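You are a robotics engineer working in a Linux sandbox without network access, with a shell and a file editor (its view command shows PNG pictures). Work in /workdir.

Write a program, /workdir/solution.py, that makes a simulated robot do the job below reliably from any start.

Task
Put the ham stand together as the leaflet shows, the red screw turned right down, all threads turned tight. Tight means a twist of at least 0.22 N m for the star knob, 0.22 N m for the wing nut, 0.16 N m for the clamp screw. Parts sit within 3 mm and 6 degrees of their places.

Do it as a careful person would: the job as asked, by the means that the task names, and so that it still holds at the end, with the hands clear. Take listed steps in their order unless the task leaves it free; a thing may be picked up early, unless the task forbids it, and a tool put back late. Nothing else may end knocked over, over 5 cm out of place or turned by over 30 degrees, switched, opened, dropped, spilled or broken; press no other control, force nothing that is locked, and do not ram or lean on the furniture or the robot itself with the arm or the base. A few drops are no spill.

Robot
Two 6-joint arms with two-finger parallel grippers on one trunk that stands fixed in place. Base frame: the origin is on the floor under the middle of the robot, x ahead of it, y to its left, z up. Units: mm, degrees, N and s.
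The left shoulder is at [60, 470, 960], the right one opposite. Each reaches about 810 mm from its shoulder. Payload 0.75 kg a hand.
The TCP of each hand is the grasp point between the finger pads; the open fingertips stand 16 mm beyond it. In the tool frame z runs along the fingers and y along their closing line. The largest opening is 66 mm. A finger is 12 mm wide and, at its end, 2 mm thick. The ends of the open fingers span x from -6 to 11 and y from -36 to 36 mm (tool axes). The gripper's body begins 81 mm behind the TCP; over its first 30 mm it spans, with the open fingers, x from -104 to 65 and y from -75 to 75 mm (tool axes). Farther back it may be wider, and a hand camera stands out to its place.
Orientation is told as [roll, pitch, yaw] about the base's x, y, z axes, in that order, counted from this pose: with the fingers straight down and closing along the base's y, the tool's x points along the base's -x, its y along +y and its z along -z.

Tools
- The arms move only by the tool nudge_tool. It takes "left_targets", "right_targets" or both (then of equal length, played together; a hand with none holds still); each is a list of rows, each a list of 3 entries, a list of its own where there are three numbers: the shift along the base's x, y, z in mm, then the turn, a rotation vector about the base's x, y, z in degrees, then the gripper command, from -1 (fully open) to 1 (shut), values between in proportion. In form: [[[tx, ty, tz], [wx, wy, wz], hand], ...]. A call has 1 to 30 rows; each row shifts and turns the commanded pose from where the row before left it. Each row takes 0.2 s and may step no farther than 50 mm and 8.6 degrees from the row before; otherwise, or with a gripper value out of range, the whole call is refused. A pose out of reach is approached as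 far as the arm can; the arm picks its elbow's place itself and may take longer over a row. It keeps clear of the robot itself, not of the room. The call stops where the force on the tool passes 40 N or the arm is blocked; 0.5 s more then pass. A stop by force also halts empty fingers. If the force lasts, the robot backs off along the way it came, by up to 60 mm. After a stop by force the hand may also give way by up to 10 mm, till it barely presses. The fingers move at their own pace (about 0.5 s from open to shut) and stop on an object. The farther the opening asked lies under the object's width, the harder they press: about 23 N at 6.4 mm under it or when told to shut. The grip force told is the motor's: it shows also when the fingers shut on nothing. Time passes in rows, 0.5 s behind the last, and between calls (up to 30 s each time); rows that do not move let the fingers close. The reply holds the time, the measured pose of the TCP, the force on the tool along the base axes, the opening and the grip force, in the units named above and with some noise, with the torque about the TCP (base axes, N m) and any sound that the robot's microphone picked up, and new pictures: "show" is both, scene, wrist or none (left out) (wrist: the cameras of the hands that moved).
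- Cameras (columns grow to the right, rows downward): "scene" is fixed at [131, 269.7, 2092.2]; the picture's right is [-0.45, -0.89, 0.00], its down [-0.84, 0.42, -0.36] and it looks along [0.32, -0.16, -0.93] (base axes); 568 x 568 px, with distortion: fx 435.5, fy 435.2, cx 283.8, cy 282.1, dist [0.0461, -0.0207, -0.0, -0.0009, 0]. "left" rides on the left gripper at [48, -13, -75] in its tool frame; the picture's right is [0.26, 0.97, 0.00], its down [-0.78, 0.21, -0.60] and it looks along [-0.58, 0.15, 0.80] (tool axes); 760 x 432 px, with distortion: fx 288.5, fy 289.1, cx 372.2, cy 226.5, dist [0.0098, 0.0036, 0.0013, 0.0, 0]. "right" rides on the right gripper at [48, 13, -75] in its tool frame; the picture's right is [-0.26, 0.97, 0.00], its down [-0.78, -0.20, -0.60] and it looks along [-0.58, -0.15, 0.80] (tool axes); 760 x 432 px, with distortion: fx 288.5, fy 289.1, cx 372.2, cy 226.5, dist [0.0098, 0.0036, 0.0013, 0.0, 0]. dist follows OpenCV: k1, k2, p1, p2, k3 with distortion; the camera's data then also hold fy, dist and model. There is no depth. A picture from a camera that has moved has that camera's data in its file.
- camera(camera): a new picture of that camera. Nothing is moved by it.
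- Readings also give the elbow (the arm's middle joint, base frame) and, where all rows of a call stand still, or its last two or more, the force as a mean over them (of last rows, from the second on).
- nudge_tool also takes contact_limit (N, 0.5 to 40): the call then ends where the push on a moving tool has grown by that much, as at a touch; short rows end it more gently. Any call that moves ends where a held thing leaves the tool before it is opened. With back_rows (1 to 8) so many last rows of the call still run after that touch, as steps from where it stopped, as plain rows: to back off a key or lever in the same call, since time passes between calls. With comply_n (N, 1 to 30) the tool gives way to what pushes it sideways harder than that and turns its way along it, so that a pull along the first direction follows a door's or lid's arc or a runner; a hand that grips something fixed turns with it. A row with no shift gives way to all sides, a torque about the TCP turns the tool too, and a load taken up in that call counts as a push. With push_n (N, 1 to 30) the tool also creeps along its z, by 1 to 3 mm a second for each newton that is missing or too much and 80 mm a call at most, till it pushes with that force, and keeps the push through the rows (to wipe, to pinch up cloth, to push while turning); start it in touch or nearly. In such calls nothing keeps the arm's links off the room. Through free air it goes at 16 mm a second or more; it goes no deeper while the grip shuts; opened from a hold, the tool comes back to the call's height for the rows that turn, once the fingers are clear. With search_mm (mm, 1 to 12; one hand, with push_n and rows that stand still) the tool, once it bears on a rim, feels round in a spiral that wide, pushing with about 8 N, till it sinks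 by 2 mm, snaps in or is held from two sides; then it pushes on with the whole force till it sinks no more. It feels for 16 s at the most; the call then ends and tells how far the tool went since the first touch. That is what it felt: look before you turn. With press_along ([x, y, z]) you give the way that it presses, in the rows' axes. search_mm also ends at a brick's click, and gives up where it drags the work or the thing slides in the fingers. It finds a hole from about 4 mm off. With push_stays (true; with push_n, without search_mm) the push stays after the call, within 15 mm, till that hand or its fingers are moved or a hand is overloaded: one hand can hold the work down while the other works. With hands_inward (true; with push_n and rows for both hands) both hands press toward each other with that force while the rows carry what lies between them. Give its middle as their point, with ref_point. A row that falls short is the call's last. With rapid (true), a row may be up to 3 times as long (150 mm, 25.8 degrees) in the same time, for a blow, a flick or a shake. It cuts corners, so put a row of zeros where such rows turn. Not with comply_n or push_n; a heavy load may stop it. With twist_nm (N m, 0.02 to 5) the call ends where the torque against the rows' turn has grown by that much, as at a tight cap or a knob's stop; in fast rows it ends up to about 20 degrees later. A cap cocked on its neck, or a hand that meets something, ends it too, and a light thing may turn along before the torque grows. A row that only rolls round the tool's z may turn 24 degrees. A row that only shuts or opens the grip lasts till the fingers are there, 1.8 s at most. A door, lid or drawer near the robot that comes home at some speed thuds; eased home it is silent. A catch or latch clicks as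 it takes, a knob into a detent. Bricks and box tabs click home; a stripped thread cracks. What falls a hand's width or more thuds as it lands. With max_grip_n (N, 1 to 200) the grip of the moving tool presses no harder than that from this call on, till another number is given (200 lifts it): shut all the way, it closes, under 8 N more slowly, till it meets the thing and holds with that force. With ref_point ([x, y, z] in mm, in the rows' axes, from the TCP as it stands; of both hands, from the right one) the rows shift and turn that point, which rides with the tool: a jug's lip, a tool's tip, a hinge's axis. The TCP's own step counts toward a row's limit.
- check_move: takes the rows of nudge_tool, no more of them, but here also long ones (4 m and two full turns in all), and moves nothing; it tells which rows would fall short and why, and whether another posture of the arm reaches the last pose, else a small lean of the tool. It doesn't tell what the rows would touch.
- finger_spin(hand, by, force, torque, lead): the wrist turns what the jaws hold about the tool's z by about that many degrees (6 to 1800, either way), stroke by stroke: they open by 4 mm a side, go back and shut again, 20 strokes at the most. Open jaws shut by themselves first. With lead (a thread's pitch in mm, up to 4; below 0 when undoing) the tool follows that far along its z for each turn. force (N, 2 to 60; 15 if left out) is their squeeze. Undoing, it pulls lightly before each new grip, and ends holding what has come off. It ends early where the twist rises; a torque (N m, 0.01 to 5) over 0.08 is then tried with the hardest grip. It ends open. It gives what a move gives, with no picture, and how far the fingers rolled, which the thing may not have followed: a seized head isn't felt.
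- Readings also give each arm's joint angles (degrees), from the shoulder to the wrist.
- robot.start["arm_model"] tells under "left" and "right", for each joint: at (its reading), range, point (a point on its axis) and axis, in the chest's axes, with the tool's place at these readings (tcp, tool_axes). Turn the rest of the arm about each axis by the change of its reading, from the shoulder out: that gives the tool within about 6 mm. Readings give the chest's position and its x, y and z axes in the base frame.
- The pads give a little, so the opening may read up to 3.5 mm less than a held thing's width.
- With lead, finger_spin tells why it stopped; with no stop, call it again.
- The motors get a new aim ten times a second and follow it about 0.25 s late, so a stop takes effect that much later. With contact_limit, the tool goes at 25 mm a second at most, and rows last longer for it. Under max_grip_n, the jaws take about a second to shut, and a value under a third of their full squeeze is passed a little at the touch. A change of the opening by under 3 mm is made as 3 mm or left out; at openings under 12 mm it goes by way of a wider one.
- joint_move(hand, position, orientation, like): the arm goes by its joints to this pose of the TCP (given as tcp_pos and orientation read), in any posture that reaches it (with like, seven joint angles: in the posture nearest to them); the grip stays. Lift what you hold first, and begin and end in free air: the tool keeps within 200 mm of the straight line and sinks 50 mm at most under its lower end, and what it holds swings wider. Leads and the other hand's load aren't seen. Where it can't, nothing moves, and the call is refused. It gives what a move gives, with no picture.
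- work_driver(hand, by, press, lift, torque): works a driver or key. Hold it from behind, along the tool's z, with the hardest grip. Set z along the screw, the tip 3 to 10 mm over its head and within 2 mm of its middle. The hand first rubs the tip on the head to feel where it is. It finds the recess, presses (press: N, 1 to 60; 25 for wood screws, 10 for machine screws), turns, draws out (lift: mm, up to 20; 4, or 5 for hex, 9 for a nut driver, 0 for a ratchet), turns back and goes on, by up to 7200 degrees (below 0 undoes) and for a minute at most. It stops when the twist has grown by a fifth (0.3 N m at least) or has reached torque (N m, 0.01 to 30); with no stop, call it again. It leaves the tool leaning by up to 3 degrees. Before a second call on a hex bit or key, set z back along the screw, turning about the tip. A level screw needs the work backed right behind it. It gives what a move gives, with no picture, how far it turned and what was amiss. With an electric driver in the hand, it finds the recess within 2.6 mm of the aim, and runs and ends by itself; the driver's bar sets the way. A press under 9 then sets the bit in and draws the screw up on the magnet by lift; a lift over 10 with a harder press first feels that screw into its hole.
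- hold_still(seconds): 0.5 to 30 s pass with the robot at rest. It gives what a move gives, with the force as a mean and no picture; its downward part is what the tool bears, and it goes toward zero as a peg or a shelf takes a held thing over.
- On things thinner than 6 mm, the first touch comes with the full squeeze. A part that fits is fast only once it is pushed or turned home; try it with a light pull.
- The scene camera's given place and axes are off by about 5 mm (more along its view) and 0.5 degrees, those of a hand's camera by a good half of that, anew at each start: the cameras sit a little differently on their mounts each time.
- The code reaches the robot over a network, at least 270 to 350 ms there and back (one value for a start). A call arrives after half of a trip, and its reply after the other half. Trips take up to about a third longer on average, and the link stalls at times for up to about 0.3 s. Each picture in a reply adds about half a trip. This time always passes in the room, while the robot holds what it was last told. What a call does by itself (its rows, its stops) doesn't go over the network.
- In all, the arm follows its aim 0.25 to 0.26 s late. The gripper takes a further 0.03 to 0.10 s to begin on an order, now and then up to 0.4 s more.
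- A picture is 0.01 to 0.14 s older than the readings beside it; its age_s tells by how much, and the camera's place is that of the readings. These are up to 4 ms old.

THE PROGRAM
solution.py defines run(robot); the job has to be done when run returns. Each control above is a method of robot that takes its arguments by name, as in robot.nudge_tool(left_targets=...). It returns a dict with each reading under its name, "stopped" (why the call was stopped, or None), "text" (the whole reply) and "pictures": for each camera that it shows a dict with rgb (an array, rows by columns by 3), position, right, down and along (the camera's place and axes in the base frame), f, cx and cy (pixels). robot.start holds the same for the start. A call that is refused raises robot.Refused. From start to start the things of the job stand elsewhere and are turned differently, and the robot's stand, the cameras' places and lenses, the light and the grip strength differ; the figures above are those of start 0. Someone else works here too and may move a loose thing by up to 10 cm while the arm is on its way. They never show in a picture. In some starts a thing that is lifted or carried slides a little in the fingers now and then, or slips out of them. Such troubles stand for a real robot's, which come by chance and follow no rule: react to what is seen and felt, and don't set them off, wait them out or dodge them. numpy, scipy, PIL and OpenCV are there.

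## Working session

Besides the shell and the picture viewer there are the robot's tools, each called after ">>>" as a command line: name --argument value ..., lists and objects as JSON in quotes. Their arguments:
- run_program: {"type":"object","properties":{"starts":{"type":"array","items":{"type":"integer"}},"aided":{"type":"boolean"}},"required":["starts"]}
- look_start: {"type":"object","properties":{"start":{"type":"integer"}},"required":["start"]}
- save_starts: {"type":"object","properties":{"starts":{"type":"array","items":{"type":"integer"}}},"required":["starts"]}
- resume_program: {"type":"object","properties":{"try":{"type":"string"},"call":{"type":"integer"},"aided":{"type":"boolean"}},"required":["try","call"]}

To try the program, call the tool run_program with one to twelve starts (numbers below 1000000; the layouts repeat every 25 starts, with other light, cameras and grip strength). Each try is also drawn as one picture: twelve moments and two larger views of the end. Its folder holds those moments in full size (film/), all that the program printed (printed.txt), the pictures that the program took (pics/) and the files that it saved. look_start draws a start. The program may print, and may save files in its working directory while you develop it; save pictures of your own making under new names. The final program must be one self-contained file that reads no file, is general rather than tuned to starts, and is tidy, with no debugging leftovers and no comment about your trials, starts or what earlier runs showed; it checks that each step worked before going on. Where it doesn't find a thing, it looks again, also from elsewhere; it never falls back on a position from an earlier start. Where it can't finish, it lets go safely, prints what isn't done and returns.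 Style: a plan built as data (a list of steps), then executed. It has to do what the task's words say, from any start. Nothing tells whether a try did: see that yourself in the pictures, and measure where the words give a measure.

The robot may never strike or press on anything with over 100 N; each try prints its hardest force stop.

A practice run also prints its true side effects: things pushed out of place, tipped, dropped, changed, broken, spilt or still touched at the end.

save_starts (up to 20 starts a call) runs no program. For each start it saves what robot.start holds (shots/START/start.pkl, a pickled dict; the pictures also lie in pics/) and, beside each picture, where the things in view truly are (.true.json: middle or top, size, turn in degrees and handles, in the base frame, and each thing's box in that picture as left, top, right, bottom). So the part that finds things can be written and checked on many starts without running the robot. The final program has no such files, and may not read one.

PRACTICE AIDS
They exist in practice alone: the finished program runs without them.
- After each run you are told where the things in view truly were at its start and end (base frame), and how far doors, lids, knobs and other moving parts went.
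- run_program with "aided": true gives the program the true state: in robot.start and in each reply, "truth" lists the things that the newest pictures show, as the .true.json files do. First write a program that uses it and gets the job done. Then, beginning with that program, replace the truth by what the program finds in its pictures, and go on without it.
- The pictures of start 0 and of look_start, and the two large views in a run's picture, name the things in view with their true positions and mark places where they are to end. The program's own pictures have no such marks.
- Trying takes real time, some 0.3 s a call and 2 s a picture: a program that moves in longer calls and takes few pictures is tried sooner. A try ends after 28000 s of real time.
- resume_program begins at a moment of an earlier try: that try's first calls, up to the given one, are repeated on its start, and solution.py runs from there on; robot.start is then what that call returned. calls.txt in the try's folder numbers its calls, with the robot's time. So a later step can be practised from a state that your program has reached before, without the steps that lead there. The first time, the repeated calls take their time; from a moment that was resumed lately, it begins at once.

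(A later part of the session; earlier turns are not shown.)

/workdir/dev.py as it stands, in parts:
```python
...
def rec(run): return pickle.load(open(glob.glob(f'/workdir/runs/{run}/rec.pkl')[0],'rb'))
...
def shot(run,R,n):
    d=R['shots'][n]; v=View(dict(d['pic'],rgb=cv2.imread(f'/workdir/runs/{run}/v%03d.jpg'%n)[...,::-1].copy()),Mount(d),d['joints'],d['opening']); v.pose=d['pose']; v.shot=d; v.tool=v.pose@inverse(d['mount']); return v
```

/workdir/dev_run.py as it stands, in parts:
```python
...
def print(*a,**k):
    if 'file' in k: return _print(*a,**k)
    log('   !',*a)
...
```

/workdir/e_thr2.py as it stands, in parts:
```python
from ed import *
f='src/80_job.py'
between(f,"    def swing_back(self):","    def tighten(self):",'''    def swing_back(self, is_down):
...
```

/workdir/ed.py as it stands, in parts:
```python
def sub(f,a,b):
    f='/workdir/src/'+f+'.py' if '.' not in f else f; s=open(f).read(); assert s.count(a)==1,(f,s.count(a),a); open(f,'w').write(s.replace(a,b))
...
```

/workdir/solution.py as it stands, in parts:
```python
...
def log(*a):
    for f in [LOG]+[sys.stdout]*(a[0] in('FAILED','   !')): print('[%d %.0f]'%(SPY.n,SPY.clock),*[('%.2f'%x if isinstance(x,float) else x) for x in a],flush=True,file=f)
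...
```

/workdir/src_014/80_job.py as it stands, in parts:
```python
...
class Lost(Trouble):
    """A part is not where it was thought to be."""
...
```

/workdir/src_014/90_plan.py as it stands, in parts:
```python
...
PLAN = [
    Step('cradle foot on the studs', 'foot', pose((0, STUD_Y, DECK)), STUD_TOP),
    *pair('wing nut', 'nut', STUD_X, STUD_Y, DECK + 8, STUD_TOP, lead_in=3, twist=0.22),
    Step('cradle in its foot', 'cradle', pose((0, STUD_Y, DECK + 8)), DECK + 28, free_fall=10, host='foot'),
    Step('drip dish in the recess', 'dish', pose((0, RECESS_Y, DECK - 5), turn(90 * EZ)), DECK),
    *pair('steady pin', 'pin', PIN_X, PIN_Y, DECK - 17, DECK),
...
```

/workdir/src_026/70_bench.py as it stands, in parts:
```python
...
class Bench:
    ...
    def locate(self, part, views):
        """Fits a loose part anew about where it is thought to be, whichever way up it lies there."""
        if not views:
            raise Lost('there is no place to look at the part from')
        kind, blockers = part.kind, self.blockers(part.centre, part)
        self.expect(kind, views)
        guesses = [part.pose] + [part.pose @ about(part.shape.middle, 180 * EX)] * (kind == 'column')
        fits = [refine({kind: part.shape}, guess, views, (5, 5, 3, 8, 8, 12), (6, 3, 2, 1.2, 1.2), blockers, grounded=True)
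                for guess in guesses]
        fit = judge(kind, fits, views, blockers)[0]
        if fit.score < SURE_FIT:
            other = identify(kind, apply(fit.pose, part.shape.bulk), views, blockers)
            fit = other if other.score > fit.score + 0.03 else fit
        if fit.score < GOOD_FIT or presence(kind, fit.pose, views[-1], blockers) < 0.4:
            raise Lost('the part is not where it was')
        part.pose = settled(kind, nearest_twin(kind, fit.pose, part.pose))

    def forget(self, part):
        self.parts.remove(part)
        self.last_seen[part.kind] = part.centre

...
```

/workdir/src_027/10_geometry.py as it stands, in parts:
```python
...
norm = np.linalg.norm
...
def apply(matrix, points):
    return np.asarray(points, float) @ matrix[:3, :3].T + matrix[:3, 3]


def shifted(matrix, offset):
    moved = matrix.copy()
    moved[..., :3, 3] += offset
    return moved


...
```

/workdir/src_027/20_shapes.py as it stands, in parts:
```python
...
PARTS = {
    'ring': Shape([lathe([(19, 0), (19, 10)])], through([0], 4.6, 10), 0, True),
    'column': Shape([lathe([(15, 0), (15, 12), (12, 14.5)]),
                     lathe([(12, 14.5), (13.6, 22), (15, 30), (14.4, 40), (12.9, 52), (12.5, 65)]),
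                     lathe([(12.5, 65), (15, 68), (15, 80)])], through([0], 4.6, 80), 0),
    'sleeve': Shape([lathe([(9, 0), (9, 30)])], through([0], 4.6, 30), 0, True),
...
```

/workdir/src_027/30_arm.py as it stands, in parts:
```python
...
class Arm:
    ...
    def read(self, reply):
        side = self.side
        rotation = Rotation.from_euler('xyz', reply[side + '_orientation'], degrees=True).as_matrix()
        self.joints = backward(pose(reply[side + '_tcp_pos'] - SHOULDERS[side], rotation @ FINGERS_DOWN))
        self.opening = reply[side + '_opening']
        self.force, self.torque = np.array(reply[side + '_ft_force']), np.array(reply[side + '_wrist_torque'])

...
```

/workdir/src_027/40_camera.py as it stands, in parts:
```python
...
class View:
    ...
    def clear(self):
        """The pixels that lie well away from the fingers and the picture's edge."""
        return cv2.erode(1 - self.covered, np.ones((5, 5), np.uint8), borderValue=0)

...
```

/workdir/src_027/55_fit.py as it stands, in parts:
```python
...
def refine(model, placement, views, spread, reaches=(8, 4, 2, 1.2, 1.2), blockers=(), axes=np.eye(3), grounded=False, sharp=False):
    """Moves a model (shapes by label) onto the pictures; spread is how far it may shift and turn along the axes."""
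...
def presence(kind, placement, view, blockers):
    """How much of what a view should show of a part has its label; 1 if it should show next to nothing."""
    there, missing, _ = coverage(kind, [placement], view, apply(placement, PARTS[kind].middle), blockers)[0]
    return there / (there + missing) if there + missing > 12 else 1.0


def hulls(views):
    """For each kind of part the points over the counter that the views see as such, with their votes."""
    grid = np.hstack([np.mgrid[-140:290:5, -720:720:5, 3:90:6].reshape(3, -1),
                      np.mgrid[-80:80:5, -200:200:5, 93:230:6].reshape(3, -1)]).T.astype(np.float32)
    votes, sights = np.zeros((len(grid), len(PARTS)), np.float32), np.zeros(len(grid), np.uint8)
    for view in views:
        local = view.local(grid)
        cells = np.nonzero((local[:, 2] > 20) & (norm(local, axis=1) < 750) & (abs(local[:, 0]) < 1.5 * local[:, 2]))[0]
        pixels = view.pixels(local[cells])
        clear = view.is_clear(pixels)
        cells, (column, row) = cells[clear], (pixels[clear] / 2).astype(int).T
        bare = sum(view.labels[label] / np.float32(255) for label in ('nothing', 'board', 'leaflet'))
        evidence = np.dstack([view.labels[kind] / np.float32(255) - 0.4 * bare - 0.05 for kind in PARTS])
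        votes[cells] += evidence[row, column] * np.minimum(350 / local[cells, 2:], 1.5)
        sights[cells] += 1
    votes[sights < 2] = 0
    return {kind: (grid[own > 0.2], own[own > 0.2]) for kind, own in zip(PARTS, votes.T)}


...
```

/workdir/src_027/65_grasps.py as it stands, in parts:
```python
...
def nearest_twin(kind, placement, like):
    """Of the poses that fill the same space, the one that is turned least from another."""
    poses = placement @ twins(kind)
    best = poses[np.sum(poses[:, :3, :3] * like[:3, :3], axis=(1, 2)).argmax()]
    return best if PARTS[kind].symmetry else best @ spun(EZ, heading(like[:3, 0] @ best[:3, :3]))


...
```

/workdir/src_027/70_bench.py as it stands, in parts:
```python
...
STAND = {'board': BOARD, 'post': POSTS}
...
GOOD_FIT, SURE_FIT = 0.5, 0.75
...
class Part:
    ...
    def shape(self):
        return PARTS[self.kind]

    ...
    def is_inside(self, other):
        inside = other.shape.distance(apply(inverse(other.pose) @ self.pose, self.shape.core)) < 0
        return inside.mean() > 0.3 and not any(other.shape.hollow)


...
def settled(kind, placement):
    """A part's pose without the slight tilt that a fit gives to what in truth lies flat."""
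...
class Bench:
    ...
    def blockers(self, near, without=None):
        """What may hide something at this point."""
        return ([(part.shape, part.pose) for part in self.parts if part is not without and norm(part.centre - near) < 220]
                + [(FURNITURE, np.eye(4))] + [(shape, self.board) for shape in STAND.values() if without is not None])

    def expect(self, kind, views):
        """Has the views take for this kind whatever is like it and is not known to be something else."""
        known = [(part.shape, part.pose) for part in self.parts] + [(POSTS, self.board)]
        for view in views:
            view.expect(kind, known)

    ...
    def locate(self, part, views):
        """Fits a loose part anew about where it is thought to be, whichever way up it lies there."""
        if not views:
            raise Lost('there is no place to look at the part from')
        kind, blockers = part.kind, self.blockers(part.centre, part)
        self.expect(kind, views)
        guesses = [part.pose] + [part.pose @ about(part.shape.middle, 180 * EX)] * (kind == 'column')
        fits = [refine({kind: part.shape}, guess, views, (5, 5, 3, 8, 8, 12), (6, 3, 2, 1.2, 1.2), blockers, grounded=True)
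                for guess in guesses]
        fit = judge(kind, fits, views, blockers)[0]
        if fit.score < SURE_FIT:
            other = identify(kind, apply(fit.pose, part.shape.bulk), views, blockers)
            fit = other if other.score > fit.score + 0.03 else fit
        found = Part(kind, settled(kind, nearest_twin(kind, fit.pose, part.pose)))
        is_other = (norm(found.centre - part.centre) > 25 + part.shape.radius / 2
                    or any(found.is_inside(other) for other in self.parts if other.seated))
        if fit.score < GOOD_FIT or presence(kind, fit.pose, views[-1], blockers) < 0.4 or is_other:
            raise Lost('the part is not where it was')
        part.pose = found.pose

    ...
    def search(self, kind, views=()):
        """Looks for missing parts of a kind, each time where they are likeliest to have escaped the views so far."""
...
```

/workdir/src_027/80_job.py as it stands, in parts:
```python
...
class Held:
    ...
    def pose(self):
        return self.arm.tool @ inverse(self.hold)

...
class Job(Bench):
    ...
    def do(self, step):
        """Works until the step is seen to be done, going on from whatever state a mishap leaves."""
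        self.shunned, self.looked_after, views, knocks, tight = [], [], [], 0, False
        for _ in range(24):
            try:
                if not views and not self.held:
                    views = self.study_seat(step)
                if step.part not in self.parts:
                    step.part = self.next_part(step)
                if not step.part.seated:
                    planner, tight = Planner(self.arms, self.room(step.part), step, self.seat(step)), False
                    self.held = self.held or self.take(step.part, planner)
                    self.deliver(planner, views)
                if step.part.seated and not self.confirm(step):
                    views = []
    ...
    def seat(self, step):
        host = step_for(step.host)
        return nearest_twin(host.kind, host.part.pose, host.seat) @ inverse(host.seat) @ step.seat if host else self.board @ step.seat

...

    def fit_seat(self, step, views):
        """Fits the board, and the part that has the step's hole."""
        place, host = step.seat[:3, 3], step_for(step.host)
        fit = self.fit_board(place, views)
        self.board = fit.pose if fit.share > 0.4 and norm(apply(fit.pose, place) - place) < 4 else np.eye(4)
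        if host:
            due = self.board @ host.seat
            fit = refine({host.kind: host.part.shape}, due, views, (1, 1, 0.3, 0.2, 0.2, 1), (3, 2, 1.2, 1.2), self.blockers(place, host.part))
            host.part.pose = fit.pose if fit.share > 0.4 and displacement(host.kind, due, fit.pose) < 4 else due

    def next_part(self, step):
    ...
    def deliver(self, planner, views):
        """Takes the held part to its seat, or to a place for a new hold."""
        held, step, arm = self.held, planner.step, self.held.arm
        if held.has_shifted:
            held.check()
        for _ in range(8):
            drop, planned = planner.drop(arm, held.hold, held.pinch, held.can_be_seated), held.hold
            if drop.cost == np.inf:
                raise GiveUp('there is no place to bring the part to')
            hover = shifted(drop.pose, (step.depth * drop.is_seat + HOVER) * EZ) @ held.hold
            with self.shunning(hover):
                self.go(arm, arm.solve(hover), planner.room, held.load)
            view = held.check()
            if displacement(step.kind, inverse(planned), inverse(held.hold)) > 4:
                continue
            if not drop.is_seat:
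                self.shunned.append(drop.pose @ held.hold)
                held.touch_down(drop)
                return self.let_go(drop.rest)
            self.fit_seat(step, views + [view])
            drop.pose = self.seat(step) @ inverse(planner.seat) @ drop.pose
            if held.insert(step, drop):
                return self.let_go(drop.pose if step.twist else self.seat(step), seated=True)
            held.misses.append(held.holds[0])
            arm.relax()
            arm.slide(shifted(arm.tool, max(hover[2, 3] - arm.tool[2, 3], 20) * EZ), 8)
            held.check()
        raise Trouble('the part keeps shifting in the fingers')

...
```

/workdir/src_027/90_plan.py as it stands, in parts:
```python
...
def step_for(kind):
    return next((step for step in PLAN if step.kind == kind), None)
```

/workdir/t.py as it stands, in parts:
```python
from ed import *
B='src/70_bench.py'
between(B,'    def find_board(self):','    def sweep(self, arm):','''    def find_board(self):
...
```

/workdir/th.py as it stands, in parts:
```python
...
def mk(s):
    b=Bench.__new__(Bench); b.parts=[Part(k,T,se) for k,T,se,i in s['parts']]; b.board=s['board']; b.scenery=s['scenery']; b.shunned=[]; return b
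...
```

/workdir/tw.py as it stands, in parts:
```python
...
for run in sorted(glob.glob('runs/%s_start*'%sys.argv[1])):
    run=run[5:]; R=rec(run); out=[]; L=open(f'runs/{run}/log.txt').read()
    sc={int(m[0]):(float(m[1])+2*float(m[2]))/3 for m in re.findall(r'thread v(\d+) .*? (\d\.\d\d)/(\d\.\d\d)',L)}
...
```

```bash
cd /workdir && cat > ts2.py <<'EOF'
from th import *
import re
for run in sys.argv[1:]:
    R=rec(run); S=R['shots']; L=open(f'runs/{run}/log.txt').read().split('\n'); cache_={}; last=None; used=None
    def V(n):
        if n not in cache_: cache_[n]=shot(run,R,n)
        return cache_[n]
    for l in L:
        m=re.search(r'hold v(\d+)',l)
        if m: last=int(m[1])
        m=re.search(r'  board \[(.*?)\]',l)
        if m: used=np.array(m[1].split(),float)
        m=re.search(r'enter (\w+) calls (\d+) .* off \((\S+) (\S+) (\S+)\|',l)
        if not m: continue
        s=S[last]; k=int(s['step']); step=PLAN[k]
        if k>6 and m[1]=='True' and int(m[2])<9 and k%3: continue
        b=mk(s); i,hold,pinch=s['held']; v=V(last); part=b.parts[[p[3] for p in s['parts']].index(i)]; part.pose=s['fits'][-1][1]
        place=step.seat[:3,3]; host=step_for(step.host)
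        B=S[last+1]['board']; b.board=B
        st=[x['no'] for x in S[:last] if x['step']==s['step'] and 'study_seat' in x['tag'] and 'follow' not in x['tag']][-2:]
        o=lambda T:(apply(T,place)-place)
        bl=b.blockers(place)
        f0=refine(STAND,B,[v],(.05,.05,.05,.01,.01,.01),(1.2,),bl)
        f1=refine(STAND,B,[v],(3,3,.1,.05,.05,.3),(7,5,3,2,1.2,1.2),bl)
        f2=refine(STAND,B,[v],(3,3,1.5,.05,.05,.3),(7,5,3,2,1.2,1.2),bl)
        print(run[-3:],k,last,m[1][0],m[2].rjust(2),'used',o(B).round(1),'sank',np.array([m[3],m[4]],float),'| still %.2f hover'%f0.share,(o(f1.pose)-o(B))[:2].round(1),'%.2f L%d'%(f1.share,f1.length),'| z',(o(f2.pose)-o(B)).round(1),'%.2f'%f2.share,flush=True)
        cache_.clear()
EOF
(python ts2.py 027_start321 027_start307 > ta.log 2>&1 &) ; python ts2.py 027_start319 027_start313 > tb.log 2>&1; sleep 5; cat ta.log tb.log | cut -c1-150
```

```text
321 0 44 F 22 used [-0.6 -0.4  0.1] sank [-2.3  1.6] | still 0.53 hover [2.2 5.2] 0.87 L262 | z [0.1 4.3 1.1] 0.91
321 0 46 F 16 used [-0.5 -0.4  0.1] sank [-1.8  2.9] | still 0.53 hover [1.8 5.3] 0.87 L273 | z [-0.3  4.2  1.2] 0.90
321 0 48 F 22 used [-0.5 -0.4  0.1] sank [-1.1  0.7] | still 0.58 hover [1.5 4.9] 0.87 L257 | z [-0.2  4.   1. ] 0.87
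321 0 58 T  5 used [-0.4 -0.3 -0.3] sank [-0. -1.] | still 0.84 hover [-0.5  0. ] 0.87 L615 | z [-0.6  0.   0.3] 0.87
321 1 77 T 10 used [-0.9  1.7 -0.2] sank [0.4 2.6] | still 0.59 hover [-0.  -3.2] 0.82 L745 | z [-0.1 -3.2 -1.3] 0.86
321 2 110 T  9 used [ 0.7 -0.9 -0.4] sank [ 0.5 -1. ] | still 0.73 hover [-1.6  0.1] 0.81 L515 | z [-1.6  0.1  0.1] 0.81
321 3 142 F 21 used [ 0.4  1.9 -2. ] sank [-0.1 -1.8] | still 0.23 hover [8.7 0.3] 0.73 L371 | z [2.2 2.5 3.6] 0.78
321 3 144 F 22 used [ 0.4  1.9 -2. ] sank [-0.8 -1. ] | still 0.26 hover [8.4 0.1] 0.67 L353 | z [3.8 1.7 2.5] 0.69
321 3 146 F 17 used [ 0.4  2.  -2.2] sank [-0.9 -0.2] | still 0.23 hover [8.1 0.2] 0.69 L361 | z [1.6 2.3 3.7] 0.72
321 3 152 F 19 used [1.4 0.3 0.1] sank [1. 1.] | still 0.75 hover [-0.3  1.5] 0.91 L511 | z [-0.6  1.4  0.8] 0.93
321 3 154 F 17 used [1.2 0.3 0.1] sank [1.6 0.3] | still 0.75 hover [-0.3  1.3] 0.90 L539 | z [-0.6  1.3  0.6] 0.91
321 3 156 T 12 used [1.2 0.2 0.1] sank [ 0.6 -3.4] | still 0.73 hover [-0.4  1.5] 0.86 L535 | z [-0.7  1.4  0.8] 0.89
321 4 168 T 13 used [ 1.4  0.2 -0.6] sank [ 1.6 -2.3] | still 0.17 hover [-4.5 -0.5] 0.83 L250 | z [-4.4 -0.6 -0.2] 0.85
321 5 181 F 20 used [-0.1 -3.4 -0.4] sank [-5.1 -0.1] | still 0.45 hover [-0.2  0.8] 0.45 L215 | z [-1.   1.   0.7] 0.45
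321 5 183 F 22 used [ 0.  -3.8 -0.4] sank [-4.6  1.5] | still 0.85 hover [0.1 0.4] 0.86 L270 | z [-0.6  0.5  0.6] 0.87
321 5 185 T 10 used [0. 0. 0.] sank [1.5 0.4] | still 0.77 hover [ 0.1 -4. ] 0.98 L332 | z [-0.6 -3.9  0.6] 0.97
321 5 193 F 22 used [0. 0. 0.] sank [-1.6 -1.2] | still 0.75 hover [ 0.2 -4.1] 0.96 L365 | z [ 0.3 -4.1 -0.1] 0.96
321 5 195 T  4 used [ 0.5 -3.7 -0.5] sank [ 1.5 -0.2] | still 0.93 hover [0.4 0.1] 0.97 L345 | z [-0.   0.1  0.5] 0.98
321 6 207 F 22 used [0.6 0.5 2. ] sank [-2.7  0.5] | still 0.65 hover [ 1.6 -1.3] 0.67 L792 | z [ 0.8 -0.7  0.5] 0.69
321 6 209 F 22 used [0.5 0.5 2.5] sank [-3.5  0.6] | still 0.66 hover [ 1.1 -0.7] 0.69 L854 | z [ 0.6 -0.3  0.3] 0.68
321 6 211 T 12 used [ 0.6 -1.4  2.2] sank [-0.6 -0.9] | still 0.72 hover [ 0.5 -0.3] 0.72 L1070 | z [ 0.3 -0.2  0.2] 0.72
321 7 227 T  9 used [-1.   0.7 -0. ] sank [-0.3 -0.2] | still 0.57 hover [-0.1  0.2] 0.57 L991 | z [-0.1  0.2  0.1] 0.57
321 9 246 T  9 used [-0.1 -0.3 -0.1] sank [0.4 0.2] | still 0.00 hover [0. 0.] 0.00 L0 | z [0. 0. 0.] 0.00
321 12 281 T  9 used [-0.2  0.2  0.1] sank [ 0.5 -0.2] | still 0.40 hover [0.  0.1] 0.40 L513 | z [ 0.3 -0.3 -0.3] 0.40
321 14 305 T  9 used [ 0.2  0.3 -0.3] sank [1.2 0.4] | still 0.07 hover [4.5 0. ] 0.42 L26 | z [ 4.4  0.  -0.1] 0.34
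321 15 317 T  6 used [-2.4  0.3 -0. ] sank [-0.3  0.9] | still 0.52 hover [-1.   0.4] 0.57 L566 | z [-0.8  0.4  0.6] 0.56
321 16 337 T  9 used [-1.2 -0.2  0.2] sank [ 0.  -0.8] | still 0.47 hover [-0.1 -0.1] 0.48 L415 | z [ 1.8 -0.9 -2.2] 0.53
321 17 370 T 14 used [-2.1  0.3 -0. ] sank [ 0.  -0.6] | still 0.00 hover [0. 0.] 0.00 L0 | z [0. 0. 0.] 0.00
307 0 42 T  9 used [-0.8 -0.   0.3] sank [0.9 0.7] | still 0.97 hover [ 0.5 -0.2] 0.97 L216 | z [ 1.   0.1 -0.3] 0.97
307 1 55 T 12 used [ 0.2 -0.1 -0.3] sank [-0.7  0.1] | still 0.88 hover [ 0.  -0.5] 0.91 L392 | z [-0.2 -0.5  0.7] 0.93
319 0 47 T  7 used [ 0.1 -0.6  0.2] sank [-0.5  0.9] | still 0.88 hover [0.1 0.4] 0.88 L432 | z [ 0.1  0.4 -0. ] 0.88
319 1 61 F 22 used [-0.4 -0.4  0.1] sank [-0.7  0.3] | still 0.79 hover [-0.3 -0.5] 0.86 L430 | z [-0.3 -0.5  0.2] 0.86
319 1 63 F 20 used [-0.4 -0.3  0.2] sank [-0.3 -0. ] | still 0.54 hover [-1.3 -0.3] 0.87 L382 | z [-1.3 -0.3  0. ] 0.87
319 1 69 F 22 used [-0.5 -0.4  0.2] sank [-0.3  0.3] | still 0.57 hover [-1.1 -0.5] 0.83 L477 | z [-1.1 -0.5 -0.2] 0.83
319 1 77 T  9 used [-0.2 -0.2  0.1] sank [ 0.3 -0.6] | still 0.08 hover [ 3.2 -1.7] 0.43 L481 | z [ 2.8 -1.3  6. ] 0.80
319 1 85 T  9 used [-0.3 -0.  -0.1] sank [-1.3  0.1] | still 0.82 hover [-0.7  0.3] 0.89 L337 | z [-1.2  0.5  0.7] 0.91
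319 2 125 T  7 used [-0.7 -0.   0. ] sank [-0.6  1. ] | still 0.82 hover [-0.4 -0.1] 0.84 L231 | z [-0.4 -0.1 -0.1] 0.84
319 3 150 F 22 used [ 0.3  0.6 -0.5] sank [-2.6 -0.8] | still 0.84 hover [-0.1  0. ] 0.90 L299 | z [ 0.6 -0.2 -0.4] 0.90
319 3 152 F 16 used [ 0.3  0.7 -0.5] sank [-1.9 -1.4] | still 0.86 hover [-0.2  0.1] 0.90 L273 | z [-0.6  0.3  0.3] 0.91
319 3 154 T 10 used [ 0.3  0.5 -0.6] sank [4.1 0.4] | still 0.89 hover [-0.4  0.1] 0.91 L184 | z [ 0.1 -0.1 -0.2] 0.92
319 4 168 T  5 used [-0.2 -1.5 -0. ] sank [ 1.1 -0.6] | still 0.86 hover [0.1 0.5] 0.86 L359 | z [0.1 0.5 0. ] 0.86
319 4 179 T  3 used [-0.8 -0.7  0.1] sank [-0.5 -0.9] | still 0.78 hover [-0.  -0.2] 0.79 L644 | z [-0.  -0.1 -0.1] 0.79
319 5 188 F 22 used [-0.4 -0.9 -0. ] sank [ 0.6 -0.9] | still 0.30 hover [-1.1  2.4] 0.77 L295 | z [-0.9  2.  -0.5] 0.78
319 5 190 T 16 used [-0.3 -0.9  0.1] sank [-0.9  0.9] | still 0.11 hover [-1.6  2.6] 0.93 L247 | z [-1.7  2.6  0.1] 0.93
319 5 193 F 22 used [-0.4 -1.   0. ] sank [-1.  -1.1] | still 0.23 hover [-1.3  2.4] 0.91 L260 | z [-0.4  2.  -1.4] 0.91
319 5 200 F 22 used [-0.5 -0.5  0.3] sank [0.2 2.2] | still 0.19 hover [-1.8  2. ] 0.73 L413 | z [-1.8  1.9 -0.3] 0.73
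319 5 202 F 18 used [-0.5 -0.4  0.4] sank [-0.1  1.2] | still 0.11 hover [-2.3  1.8] 0.79 L406 | z [-2.3  1.6 -0.5] 0.80
319 5 204 F 22 used [-0.2 -0.7  0.2] sank [-0.7  0.2] | still 0.05 hover [-2.7  2.2] 0.78 L311 | z [-2.7  2.1 -0.1] 0.78
319 5 211 F 18 used [-0.1 -1.1 -0.1] sank [ 0.2 -0.6] | still 0.09 hover [-2.6  2.7] 0.53 L233 | z [-1.4  2.6 -0.7] 0.53
319 5 213 F 21 used [-0.1 -1.   0. ] sank [ 0.4 -1.1] | still 0.01 hover [-3.7  0.8] 0.53 L178 | z [-2.9  0.9 -0.5] 0.55
319 5 215 F 22 used [-0.1 -1.  -0.1] sank [ 1.3 -0.4] | still 0.08 hover [-2.5 -0.6] 0.43 L206 | z [-2.3  0.7 -0.2] 0.40
319 5 221 F 17 used [-0.1 -1.2 -0.2] sank [ 1.8 -1.3] | still 0.09 hover [-2.6  0.8] 0.95 L124 | z [-1.9  0.9 -0.4] 0.94
319 5 223 F 15 used [-0.1 -1.1 -0.1] sank [ 0.9 -0.4] | still 0.05 hover [-2.7  0.9] 0.89 L131 | z [-2.1  1.  -0.3] 0.89
319 5 225 F 17 used [-0.1 -1.1 -0.1] sank [ 1.2 -0.9] | still 0.06 hover [-2.6  0.6] 0.79 L139 | z [-1.8  0.7 -0.4] 0.79
319 5 232 F 16 used [-0.3 -1.   0. ] sank [-0.3 -0.9] | still 0.14 hover [-1.6  2.6] 0.87 L279 | z [-0.5  2.  -1.5] 0.92
319 5 234 F 22 used [-0.3 -0.9  0.1] sank [ 0.3 -0.9] | still 0.20 hover [-1.5  2.7] 0.89 L286 | z [-0.8  2.4 -1. ] 0.88
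319 5 236 F 17 used [-0.4 -0.9  0.1] sank [ 0.1 -0.4] | still 0.38 hover [-1.3  2.2] 0.87 L308 | z [-0.8  2.  -0.7] 0.92
319 5 254 F 22 used [-0.1 -1.  -0. ] sank [ 0.7 -0.7] | still 0.06 hover [-2.1  0.7] 0.48 L159 | z [-1.7  0.7 -0.3] 0.48
319 5 256 F 16 used [-0.1 -1.  -0. ] sank [ 0.5 -0.9] | still 0.08 hover [-2.9  1.2] 0.34 L192 | z [-2.8  1.2 -0.2] 0.34
319 5 258 F 22 used [-0.1 -1.  -0. ] sank [ 0.3 -0. ] | still 0.03 hover [-2.5  0.8] 0.50 L193 | z [-2.3  0.8 -0.2] 0.50
319 5 273 F 15 used [-0.3 -1.   0. ] sank [ 0.1 -1.2] | still 0.39 hover [-1.3  2.5] 0.87 L285 | z [-0.1  1.9 -1.6] 0.90
319 5 275 F 22 used [-0.4 -0.9  0. ] sank [-0.2 -2. ] | still 0.33 hover [-1.3  2.3] 0.87 L311 | z [-0.5  1.9 -1.2] 0.87
319 5 277 T  2 used [-0.4 -0.9  0.1] sank [-0.5  0.1] | still 0.30 hover [-1.4  2.2] 0.88 L292 | z [-1.4  2.1 -0.1] 0.89
319 6 286 T  7 used [-2.6  1.  -0.4] sank [-0.8  0.8] | still 0.72 hover [0.1 2.6] 0.76 L713 | z [ 0.5  2.5 -0.2] 0.76
319 9 319 T  3 used [-0.4  0.2 -0.2] sank [-0.3 -0.2] | still 0.16 hover [-2.8  7.6] 0.58 L52 | z [-2.1  4.3 -1.9] 0.60
319 10 328 T  9 used [ 0.  -0.5  0.2] sank [0.2 1.3] | still 0.12 hover [-1.   6.2] 0.17 L212 | z [-0.1  9.1 -3.6] 0.25
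313 0 124 T 12 used [-0.3 -0.2  0. ] sank [-1.4 -0.2] | still 0.99 hover [0.1 0.3] 0.97 L223 | z [-0.3  0.1  0.2] 0.97
313 1 137 T 11 used [-0.6 -0.  -0.1] sank [0.2 0.9] | still 0.65 hover [-0.1 -1.1] 0.78 L465 | z [-0.1 -1.1  0.5] 0.78
313 2 222 T  4 used [-1.1 -0.7 -0. ] sank [-0.4 -0.1] | still 0.94 hover [-0.1 -0. ] 0.94 L296 | z [-0.1 -0.  -0.1] 0.94
313 3 256 T 10 used [-0.8 -0.8 -0.3] sank [ 0.2 -0. ] | still 0.57 hover [-0.1  0.6] 0.65 L172 | z [ 0.1  1.  -0.5] 0.66
313 4 266 T  9 used [-1.  -0.1  0.1] sank [ 1.3 -0.4] | still 0.77 hover [-0.  -0.2] 0.79 L843 | z [-0.  -0.2 -0.1] 0.79
313 5 279 T  8 used [-1.2 -0.2  0.1] sank [-0.2 -0.2] | still 0.92 hover [ 0.1 -0.1] 0.92 L220 | z [-0.3  0.   0.4] 0.95
313 6 288 T  2 used [-1.   0.3 -0.1] sank [0.1 0.2] | still 0.45 hover [ 0.2 -0.5] 0.64 L170 | z [-1.   0.1  0.3] 0.45
313 9 315 T 10 used [ 1.1 -0.4 -0.2] sank [-0.7  0.8] | still 0.00 hover [0. 0.] 0.00 L0 | z [0. 0. 0.] 0.00
313 12 342 T  3 used [ 1.5 -0.3 -0.5] sank [-0.5  0. ] | still 0.27 hover [-2.8  3.9] 0.33 L187 | z [-1.2  1.2 -2. ] 0.36
313 13 355 T 13 used [0. 0. 0.] sank [-0.6 -1.6] | still 0.23 hover [-1.8  1.9] 0.26 L647 | z [-0.1 -1.3 -2. ] 0.29
313 15 383 T  9 used [-2.   0.2 -0. ] sank [-0.7 -0. ] | still 0.48 hover [-0.1  0.3] 0.48 L761 | z [-0.3  0.3 -0.5] 0.48
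```

```bash
cd /workdir && cat ed.py && cat > e28.py <<'EOF'
from ed import *
J,B='src/80_job.py','src/70_bench.py'
# the seat from the hover view
sub(J,'''    def fit_seat(self, step, views):
        """Fits the board, and the part that has the step's hole."""''','''    def fit_seat(self, step, views, by_last=False):
        """Fits the board, and the part that has the step's hole; if told so, by the last view alone where that is a good one."""''')
sub(J,'''< 4 else np.eye(4)
        if host:''','''< 4 else np.eye(4)
        if by_last:
            fit = refine(STAND, self.board, views[-1:], (3, 3, 1.2, 0.05, 0.05, 0.3), (7, 5, 3, 2, 1.2, 1.2), self.blockers(place))
            if fit.share > 0.65 and fit.length > 110:
                self.board, views = fit.pose, views[-1:]
        if host:''')
sub(J,"self.fit_seat(step, views + [view])","self.fit_seat(step, views + [view], by_last=len(held.misses) != 1)")
# sharp edges where the labels are patchy
sub('src/55_fit.py','''def hulls(views):''','''def traced(kind, guesses, views, blockers):
    """The fit of a part that the views label only in patches, by the sharp edges near some poses; None if it is not there."""
    fits = [refine({kind: PARTS[kind]}, guess, views, (5, 5, 3, 8, 8, 12), (4, 2.5, 1.5, 1.2), blockers, grounded=True, sharp=True)
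            for guess in guesses]
    fit = max(fits, key=lambda fit: fit.share)
    is_hinted = max(presence(kind, fit.pose, view, blockers) % 1 for view in views) > 0.15
    return fit if fit.share > 0.55 and fit.length > 2 * PARTS[kind].radius and is_hinted else None


def hulls(views):''')
sub(B,'''        found = Part(kind, settled(kind, nearest_twin(kind, fit.pose, part.pose)))
        is_other = (norm(found.centre - part.centre) > 25 + part.shape.radius / 2
                    or any(found.is_inside(other) for other in self.parts if other.seated))
        if fit.score < GOOD_FIT or presence(kind, fit.pose, views[-1], blockers) < 0.4 or is_other:
            raise Lost('the part is not where it was')
''','''        if fit.score < GOOD_FIT or presence(kind, fit.pose, views[-1], blockers) < 0.4:
            fit = traced(kind, [*guesses, fit.pose], views, blockers)
        found = fit and Part(kind, settled(kind, nearest_twin(kind, fit.pose, part.pose)))
        if (not found or norm(found.centre - part.centre) > 25 + part.shape.radius / 2
                or any(found.is_inside(other) for other in self.parts if other.seated)):
            raise Lost('the part is not where it was')
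''')
EOF
python e28.py && cat > ts3.py <<'EOF'
from th import *
rng=np.random.default_rng(0)
for run in sys.argv[1:]:
    R=rec(run); S=R['shots']; seen=set()
    for s in S:
        for kind,T,ok in s['fits']:
            if ok is not True and ok is not False: continue
            if ok and (s['step'],kind) in seen: continue
            seen.add((s['step'],kind)); b=mk(s); n=s['no']
            ns=[n]+[n-1]*('approach' in S[n-1]['tag'] and S[n-1]['side']==s['side'] and s['tag'].startswith('approach'))
            V=[shot(run,R,i) for i in ns[::-1]]; p=min((p for p in b.parts if p.kind==kind),key=lambda p:norm(p.pose[:3,3]-T[:3,3])); bl=b.blockers(p.centre,p); b.expect(kind,V)
            def t(T):
                f=refine({kind:p.shape},T,V,(5,5,3,8,8,12),(4,2.5,1.5,1.2),bl,grounded=True,sharp=True)
                return '%.2f/%.2f%s'%(f.share,max(presence(kind,f.pose,v,bl)%1 for v in V),'*' if traced(kind,[T],V,bl) else ' ')
            d=p.shape.radius
            print(run[-3:],n,kind.ljust(6),len(V),'ok ' if ok else 'BAD',t(T),'| off',*[t(shifted(T,r*np.array([np.cos(a),np.sin(a),0]))) for r,a in zip((12,20,d+10,d+25),rng.uniform(0,6.3,4))],flush=True)
EOF
(python ts3.py 027_start321 > ta.log 2>&1 &) ; python ts3.py 027_start319 > tb.log 2>&1; sleep 3; cat ta.log tb.log | cut -c1-150
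```

```text
def sub(f,a,b):
    f='/workdir/src/'+f+'.py' if '.' not in f else f; s=open(f).read(); assert s.count(a)==1,(f,s.count(a),a); open(f,'w').write(s.replace(a,b))
def between(f,a,b,new):
    f='/workdir/src/'+f+'.py' if '.' not in f else f; s=open(f).read(); assert s.count(a)==1,(f,s.count(a),a); i=s.index(a); j=s.index(b,i) if b else len(s); open(f,'w').write(s[:i]+new+s[j:])
321 41 foot   1 ok  0.73/0.69* | off 0.68/0.70  0.34/0.59  0.52/0.00  0.51/0.00 
321 54 nut    1 ok  0.60/0.87* | off 0.33/0.35  0.31/0.19  0.08/0.00  0.11/0.00 
321 64 nut    1 ok  0.71/0.94* | off 0.21/0.21  0.24/0.05  0.17/0.29  0.31/0.00 
321 97 nut    1 BAD 0.52/0.90  | off 0.42/0.84  0.22/0.33  0.36/0.42  0.16/0.06 
321 138 cradle 1 ok  0.76/0.98* | off 0.48/0.89  0.32/0.61  0.30/0.75  0.41/0.00 
321 165 dish   1 ok  0.79/0.98* | off 0.50/0.85  0.44/0.80  0.27/0.41  0.26/0.22 
321 177 pin    1 ok  0.65/0.96* | off 0.28/0.57  0.24/0.00  0.35/0.01  0.24/0.12 
321 204 pin    1 ok  0.80/0.97* | off 0.74/0.91* 0.36/0.11  0.47/0.00  0.26/0.01 
321 223 ring   1 ok  0.84/0.97* | off 0.49/0.72  0.31/0.45  0.21/0.31  0.78/0.00 
321 233 ring   1 ok  0.67/0.99* | off 0.27/0.55  0.13/0.50  0.08/0.29  0.34/0.00 
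321 243 column 1 ok  0.89/0.99* | off 0.24/0.69  0.28/0.59  0.21/0.00  0.54/0.77 
321 252 column 1 ok  0.75/0.98* | off 0.30/0.67  0.22/0.59  0.21/0.00  0.14/0.00 
321 261 yoke   1 ok  0.77/0.96* | off 0.21/0.74  0.28/0.83  0.18/0.33  0.36/0.74 
321 278 sleeve 1 ok  0.77/0.98* | off 0.26/0.74  0.27/0.18  0.19/0.03  0.26/0.01 
321 290 sleeve 1 ok  0.62/0.97* | off 0.29/0.25  0.26/0.31  0.38/0.85  0.13/0.01 
321 302 bar    1 ok  0.90/0.99* | off 0.21/0.72  0.20/0.56  0.82/0.00  0.04/0.06 
321 314 knob   1 ok  0.86/0.99* | off 0.22/0.64  0.25/0.68  0.44/0.13  0.04/0.00 
321 334 knob   1 ok  0.76/0.97* | off 0.27/0.59  0.36/0.71  0.36/0.42  0.47/0.01 
321 363 screw  1 ok  0.73/0.97* | off 0.37/0.85  0.28/0.32  0.27/0.00  0.22/0.00 
319 44 foot   1 ok  0.91/0.99* | off 0.30/0.93  0.31/0.80  0.34/0.06  0.45/0.00 
319 53 nut    1 ok  0.62/0.91* | off 0.34/0.26  0.22/0.22  0.20/0.15  0.00/0.00 
319 106 nut    1 BAD 0.60/0.91* | off 0.29/0.66  0.20/0.10  0.19/0.23  0.06/0.00 
319 146 cradle 1 ok  0.50/0.92  | off 0.50/0.74  0.26/0.61  0.41/0.66  0.31/0.22 
319 160 dish   1 ok  0.79/0.97* | off 0.56/0.89* 0.43/0.92  0.42/0.80  0.16/0.68 
319 185 pin    1 ok  0.56/0.90* | off 0.42/0.07  0.29/0.00  0.44/0.01  0.25/0.00 
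319 283 pin    1 ok  0.63/0.95* | off 0.20/0.50  0.34/0.01  0.29/0.00  0.25/0.00 
319 294 ring   1 ok  0.33/0.96  | off 0.19/0.61  0.16/0.43  0.16/0.04  0.27/0.28 
319 304 ring   1 ok  0.68/1.00* | off 0.16/0.78  0.18/0.53  0.12/0.06  0.08/0.02 
319 316 column 1 ok  0.81/0.96* | off 0.19/0.54  0.19/0.43  0.17/0.00  0.34/0.09 
319 325 column 1 ok  0.64/0.98* | off 0.23/0.61  0.23/0.51  0.17/0.04  0.30/0.00 
319 334 yoke   1 BAD 0.73/0.48* | off 0.29/0.32  0.25/0.44  0.14/0.61  0.35/0.13 
319 345 yoke   1 BAD 0.74/0.49* | off 0.22/0.40  0.23/0.45  0.39/0.09  0.50/0.69 
319 375 yoke   1 BAD 0.73/0.29* | off 0.40/0.22  0.24/0.11  0.31/0.00  0.41/0.01 
319 402 yoke   1 BAD 0.73/0.55* | off 0.22/0.46  0.31/0.51  0.29/0.64  0.29/0.00 
319 454 yoke   1 BAD 0.72/0.26* | off 0.60/0.17* 0.36/0.25  0.00/0.00  0.18/0.02 
319 490 yoke   1 BAD 0.40/0.37  | off 0.29/0.33  0.22/0.25  0.34/0.27  0.28/0.00 
319 504 yoke   1 BAD 0.79/0.35* | off 0.32/0.25  0.45/0.16  0.48/0.00  0.24/0.01 
319 562 yoke   1 BAD 0.72/0.50* | off 0.27/0.35  0.37/0.34  0.45/0.00  0.31/0.00 
319 589 yoke   1 BAD 0.72/0.16* | off 0.44/0.15  0.32/0.05  0.22/0.01  0.45/0.00 
319 601 yoke   2 BAD 0.77/0.65* | off 0.55/0.66  0.34/0.41  0.09/0.15  0.41/0.13 
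```

```bash
cd /workdir && cat calls.py; grep -E "blocked|slid|afar|turning" runs/027_start307/log.txt | cut -c1-170 | head -20; grep -c blocked runs/027_start3*/log.txt; grep -E "rush|thread v" runs/027_start307/log.txt | sed -n '1,14p' | cut -c1-160
```

```text
from dev import *
R=rec(sys.argv[1]); a,b=map(int,sys.argv[2:4])
for n,name,k,r in R['log']:
    if a<=n<=b:
        if name=='camera': print(n,'cam',[s['no'] for s in R['shots'] if s['n']==n]); continue
        h='right' if 'right_targets' in k else 'left'; rows=k[h+'_targets']
        print(n,len(rows),np.sum([x[0] for x in rows],0).round(1),np.sum([x[1] for x in rows],0).round(),'->',np.array(r[h+'_tcp_pos'])-R['WB'],r[h+'_orientation'],'F',r[h+'_ft_force'],r[h+'_opening'],r['stopped'] and r['stopped'][:20] or '')
[201 424]   turning right tilt [52. 45. 38. 36.] slant [-3. 13. 15. 15.] elbow [32. 46. 52. 50.] span 112.50 h 7.5 to 1.0
[385 807]   blocked 6 [-4.9 -4.3  8.6]
[390 813]    ! far wing nut: the stand has slid
[401 833]    ! board checked from afar (24.6 -1.8 0.1|-0 -0 2)
[402 835]   turning right tilt [39. 40. 38. 31. 34.] slant [-23.  -5.  10.   8.   7.] elbow [42. 47. 53. 55. 52.] span 142.50 h 7.7 to 1.0
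[565 1256]   blocked 13 [ 0.9 -1.4 14.2]
[570 1262]    ! far wing nut: the stand has slid
[576 1272]   turning right tilt [46. 39. 31. 34.] slant [-8.  8. 10.  5.] elbow [46. 50. 52. 53.] span 112.50 h 0.7 to 0.0
[820 1793]   turning right tilt [42. 40. 33. 32. 33.] slant [-13.   5.  10.   5.  13.] elbow [41. 49. 53. 54. 47.] span 120.00 h 0.9 to 0.0
runs/027_start307/log.txt:2
runs/027_start313/log.txt:0
runs/027_start319/log.txt:0
runs/027_start321/log.txt:1
[210 440]   rush 8 to 51 True open 17.00 M 0.05 F [-0.2 -2.5  0.6] [0.6 1.  1.7] [ 1.6 -1.6  1.6]  
[212 446]   thread v59 z 7.3->7.4 yaw -52->-33 0.69/0.72 
[219 460]   rush 12 to 22 True open 17.00 M 0.16 F [-4.6 -4.4 -0.4] [0.  0.2 2.2] [ 0.  -0.4  1.6]  
[221 465]   thread v60 z 7.4->7.7 yaw -55->-34 0.57/0.72 
[225 475]   rush 13 to 14 True open 16.80 M 0.07 F [-4.5 -4.4  0.8] [1.8 2.2 2. ] [ 2.3 -1.1  1.3]  
[227 477]   thread v61 z 7.7->7.4 yaw -49->-41 0.47/0.69 
[232 486]   rush 13 to 14 True open 16.80 M 0.07 F [-3.5 -3.9  1.3] [2.6 0.3 2.2] [ 2.3 -1.3  1.1]  
[234 492]   thread v62 z 7.4->7.5 yaw -55->-31 0.62/0.73 
[238 502]   rush 12 to 22 True open 16.80 M 0.12 F [-5.2 -4.1  3.4] [1.4 1.6 1.6] [ 2.1 -1.1  1.1]  
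[240 508]   thread v63 z 7.4->7.6 yaw -53->-32 0.64/0.70 
[244 519]   rush 12 to 22 True open 16.40 M 0.12 F [ 0.  -1.8  0.8] [2.5 0.7 1.8] [ 4.3 -2.   1.4]  
[246 524]   thread v64 z 7.5->7.6 yaw -53->-28 0.61/0.73 
[251 537]   rush 12 to 22 True open 16.80 M 0.10 F [-3.3 -3.3  1.2] [1.9 1.  1.9] [ 2.1 -1.2  1.2]  
[253 539]   thread v65 z 7.5->7.4 yaw -50->-26 0.55/0.70 
```

```bash
cd /workdir && python calls.py 027_start307 376 388 | cut -c1-170; python calls.py 027_start307 556 567 | cut -c1-170; grep -B2 -A3 blocked runs/027_start307/log.txt | cut -c1-150; grep -B2 -A3 blocked runs/027_start321/log.txt | cut -c1-150; awk '$1>="[565"' runs/027_start307/log.txt | grep -E "rush|lean|thread v" | sed -n '/^\[5[89]/,$p' | head -24 | cut -c1-170
```

```text
376 cam [80]
377 11 [-15.4  10.9  21.7] [ -2.  23. -41.] -> [  28.7 -166.1   90.9] [15.3, -39.9, 37.4] F [6.8, 2.8, 0.1] 26.2 
378 6 [ 15.5  22.6 -28.9] [-0.  1. -1.] -> [  46.9 -151.7   76.5] [14.4, -40.0, 36.7] F [-6.4, -5.1, 0.4] 26.0 
379 1 [ -6.9   6.1 -12.3] [-0.  1.  1.] -> [  47.1 -149.8   75.5] [15.6, -40.9, 35.3] F [5.1, -0.9, 8.7] 25.8 
380 1 [-5.3  3.8 -5.6] [1. 2. 0.] -> [  47.3 -150.2   74.7] [18.1, -41.0, 33.6] F [7.5, -0.2, 8.6] 25.6 
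381 1 [-5.3  3.7 -5.2] [1. 2. 0.] -> [  47.3 -150.3   73.9] [20.6, -41.1, 31.7] F [9.5, -0.7, 9.5] 25.4 
382 1 [-5.9  3.4 -5.1] [1. 2. 1.] -> [  46.9 -151.1   72.9] [23.3, -41.0, 29.9] F [15.3, 1.7, 9.2] 25.0 
383 1 [-5.   3.3  0.8] [1. 1. 1.] -> [  45.9 -152.1   72.8] [24.7, -40.8, 29.3] F [13.6, 0.5, 7.5] 24.8 
384 1 [-4.   3.7  1.9] [1. 1. 1.] -> [  45.9 -152.7   72.3] [26.4, -40.9, 28.4] F [17.9, 1.0, 7.9] 24.8 
385 1 [-3.9  3.9  2.3] [1. 1. 1.] -> [  37.  -150.5   70.9] [28.0, -39.4, 29.2] F [7.8, -4.1, 7.2] 25.2 
386 6 [ -4.8 -24.5  37.5] [-8. -7. -1.] -> [  15.1 -153.6   81.4] [15.5, -37.7, 38.4] F [9.9, 2.7, 0.9] 25.6 
387 cam [81]
388 1 [ 0.3  3.2 -4.2] [-0.  0.  0.] -> [  14.8 -153.6   81.6] [15.5, -37.7, 38.5] F [3.8, -1.7, 0.8] 25.4 
556 14 [ -8.8 -19.1  31.9] [-16.  -3.  49.] -> [  -1.3 -152.8   92.3] [7.7, -33.1, 25.9] F [4.4, 3.4, -0.3] 26.0 
557 cam [108]
558 19 [  8.6  -7.4 -11.3] [ -7. -40.  84.] -> [   6.6 -165.1   91.4] [-30.2, -25.6, 133.7] F [-7.1, -3.2, -1.3] 26.0 
559 5 [  5.1  21.4 -22.4] [ 0.  0. -0.] -> [  10.7 -144.    69. ] [-30.2, -25.8, 133.9] F [-7.9, -4.7, -1.0] 26.0 
560 1 [ -2.   -0.6 -17.5] [-0.  1.  0.] -> [  12.3 -143.5   65. ] [-30.9, -26.3, 133.6] F [3.5, -0.8, 11.0] 25.8 
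561 26 [-2.5  5.1 19.2] [  23.   43. -132.] -> [   9.6 -141.7   72.3] [22.1, -27.1, -30.7] F [0.1, -0.5, 7.3] 11.5 
562 15 [ -3.3 -20.8  23. ] [-16.  -2.  56.] -> [   1.2 -157.3   93.5] [9.2, -32.7, 32.1] F [-6.2, -3.8, -1.4] 25.6 
563 cam [109]
564 4 [-9.9 13.7  1.5] [ -2.  -1. -14.] -> [  -7.7 -143.8   87.3] [5.9, -32.3, 20.9] F [-0.3, -0.7, -1.5] 25.6 
565 5 [ 21.7   0.8 -15.4] [ 0. -1. -1.] -> [  10.4 -139.9   79.2] [5.9, -33.5, 19.7] F [-5.8, -4.0, -1.2] 25.6 
566 5 [-23.2  -6.8  31. ] [ 0. -0.  1.] -> [  -4.6 -149.3   99.1] [5.8, -33.4, 19.7] F [5.8, 3.9, 0.4] 25.6 
567 cam [110]
[374 787]   lean 11 21 to 29 M -13 12 13 open 16.00 16.20 F [-1.8 -2.7  1.2] [ 2.6 -2.1  1.4]
[376 793]   thread v80 z 7.5->7.1 yaw -54->16 0.50/0.70 
[385 807]   blocked 6 [-4.9 -4.3  8.6]
[386 809]    ! None {'heard': 'thud, thud'} swing_back work
[390 813]    ! far wing nut: the stand has slid
[401 833]    ! board checked from afar (24.6 -1.8 0.1|-0 -0 2)
--
[561 1248]   rush 0 to 142 True open 11.50 M 0.10 F [ 0.1 -0.5  7.3] [1.6 1.  3. ] [ 2.8 -3.9  5.4]  
[563 1252]   thread v109 z 2.1->2.1 yaw 7->-6 0.57/0.79 
[565 1256]   blocked 13 [ 0.9 -1.4 14.2]
[570 1262]    ! far wing nut: the stand has slid
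[575 1270]   board [1.1 0.2 0.1]  yaw 0.41
[575 1270]   confirm v112 True 0.66/0.80 (-0.4 -0.5 -6.8|-1 -0 -5) 
[591 1222] CHECKPOINT next [2] cpu 110 mem 343
[591 1222]   turning right tilt [15. 15. 15. 15. 15. 14. 11.] slant [0. 0. 0. 0. 0. 3. 5.] elbow [71. 77. 78. 74. 66. 60. 54.] span 187.50 h 6.8 to 0.
[595 1231]   blocked 6 [-2.1  4.6 25.1]
[597 1233]   thread v114 z 6.8->8.8 yaw -177->160 0.63/0.82 
[601 1245]   rush 9 to 119 True open 14.20 M 0.08 F [-4.1 -3.   3.3] [ 1.1 -0.7 -1.1] [ 0.4  2.2 -1.5]  
[603 1252]   thread v115 z 8.3->8.2 yaw 41->61 0.75/0.82 
[583 1286]   rush 9 to 45 True open 14.30 M 0.15 F [-1.3 -4.2  1.5] [0.5 0.4 1.3] [ 5.3 -3.5  1.7]  
[585 1292]   thread v113 z 0.6->0.4 yaw -49->0 0.72/0.82 
[591 1304]   rush 9 to 45 True open 14.50 M 0.10 F [ 0.6 -3.9 -0.2] [0.8 1.2 1.3] [ 5.1 -3.3  1.5]  
[593 1310]   thread v114 z 0.3->0.4 yaw -44->-2 0.74/0.82 
[598 1321]   rush 9 to 45 True open 14.90 M 0.05 F [-2.5 -4.5  1.8] [-0.5 -0.5  1.3] [ 3.9 -3.3  2.3]  
[600 1327]   thread v115 z 0.2->0.3 yaw -47->-0 0.76/0.83 
[606 1339]   rush 9 to 44 True open 14.10 M 0.08 F [-0.7 -3.3  0. ] [1.9 0.2 1.3] [ 5.3 -3.3  1.9]  
[608 1344]   thread v116 z 0.1->0.3 yaw -45->-2 0.73/0.81 
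[613 1356]   rush 9 to 45 True open 14.10 M 0.12 F [-1.5 -3.7  1.9] [0.9 1.7 0.9] [ 5.6 -3.4  1.8]  
[615 1362]   thread v117 z 0.2->0.2 yaw -46->2 0.74/0.82 
[620 1373]   rush 8 to 52 True open 13.90 M 0.19 F [-0.8 -4.9  0.8] [1.7 1.4 1.5] [ 5.6 -3.6  1.8]  
[622 1378]   thread v118 z 0.0->0.1 yaw -50->1 0.70/0.82 
[633 1396]   rush 9 to 45 True open 13.90 M 0.23 F [-1.2 -4.3  0.1] [1.6 0.  1.2] [ 5.  -3.7  2.2]  
[635 1401]   thread v119 z 0.0->0.3 yaw -44->2 0.72/0.82 
[640 1413]   rush 8 to 52 True open 13.70 M 0.21 F [-1.4 -5.1  0.7] [1.6 0.7 1.4] [ 5.4 -3.4  2. ]  
[642 1419]   thread v120 z 0.1->0.3 yaw -50->5 0.68/0.81 
[649 1433]   rush 8 to 52 True open 14.10 M 0.15 F [-1.8 -5.6  1.6] [ 0.7 -0.6  1.3] [ 4.  -3.6  3. ]  
[651 1438]   thread v121 z 0.1->0.3 yaw -47->3 0.76/0.82 
[657 1452]   rush 8 to 52 True open 13.20 M 0.22 F [-2.8 -4.4  0.9] [1.2 0.4 1.5] [ 5.2 -3.6  3.5]  
[659 1457]   thread v122 z 0.1->0.1 yaw -49->1 0.65/0.80 
[667 1472]   rush 9 to 44 True open 5.90 M 0.34 F [ 1.8 -2.  -0.2] [0.6 1.2 1.4] [ 8.1 -3.1  7. ]  
[669 1478]   thread v123 z 0.0->0.1 yaw -43->-1 0.68/0.79 
[675 1490]   rush 9 to 44 True open 5.70 M 0.30 F [ 3.3 -1.2 -0.1] [0.9 0.5 1.4] [ 7.7 -3.3  7. ]  
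[677 1496]   thread v124 z 0.0->0.1 yaw -45->-2 0.66/0.80 
```

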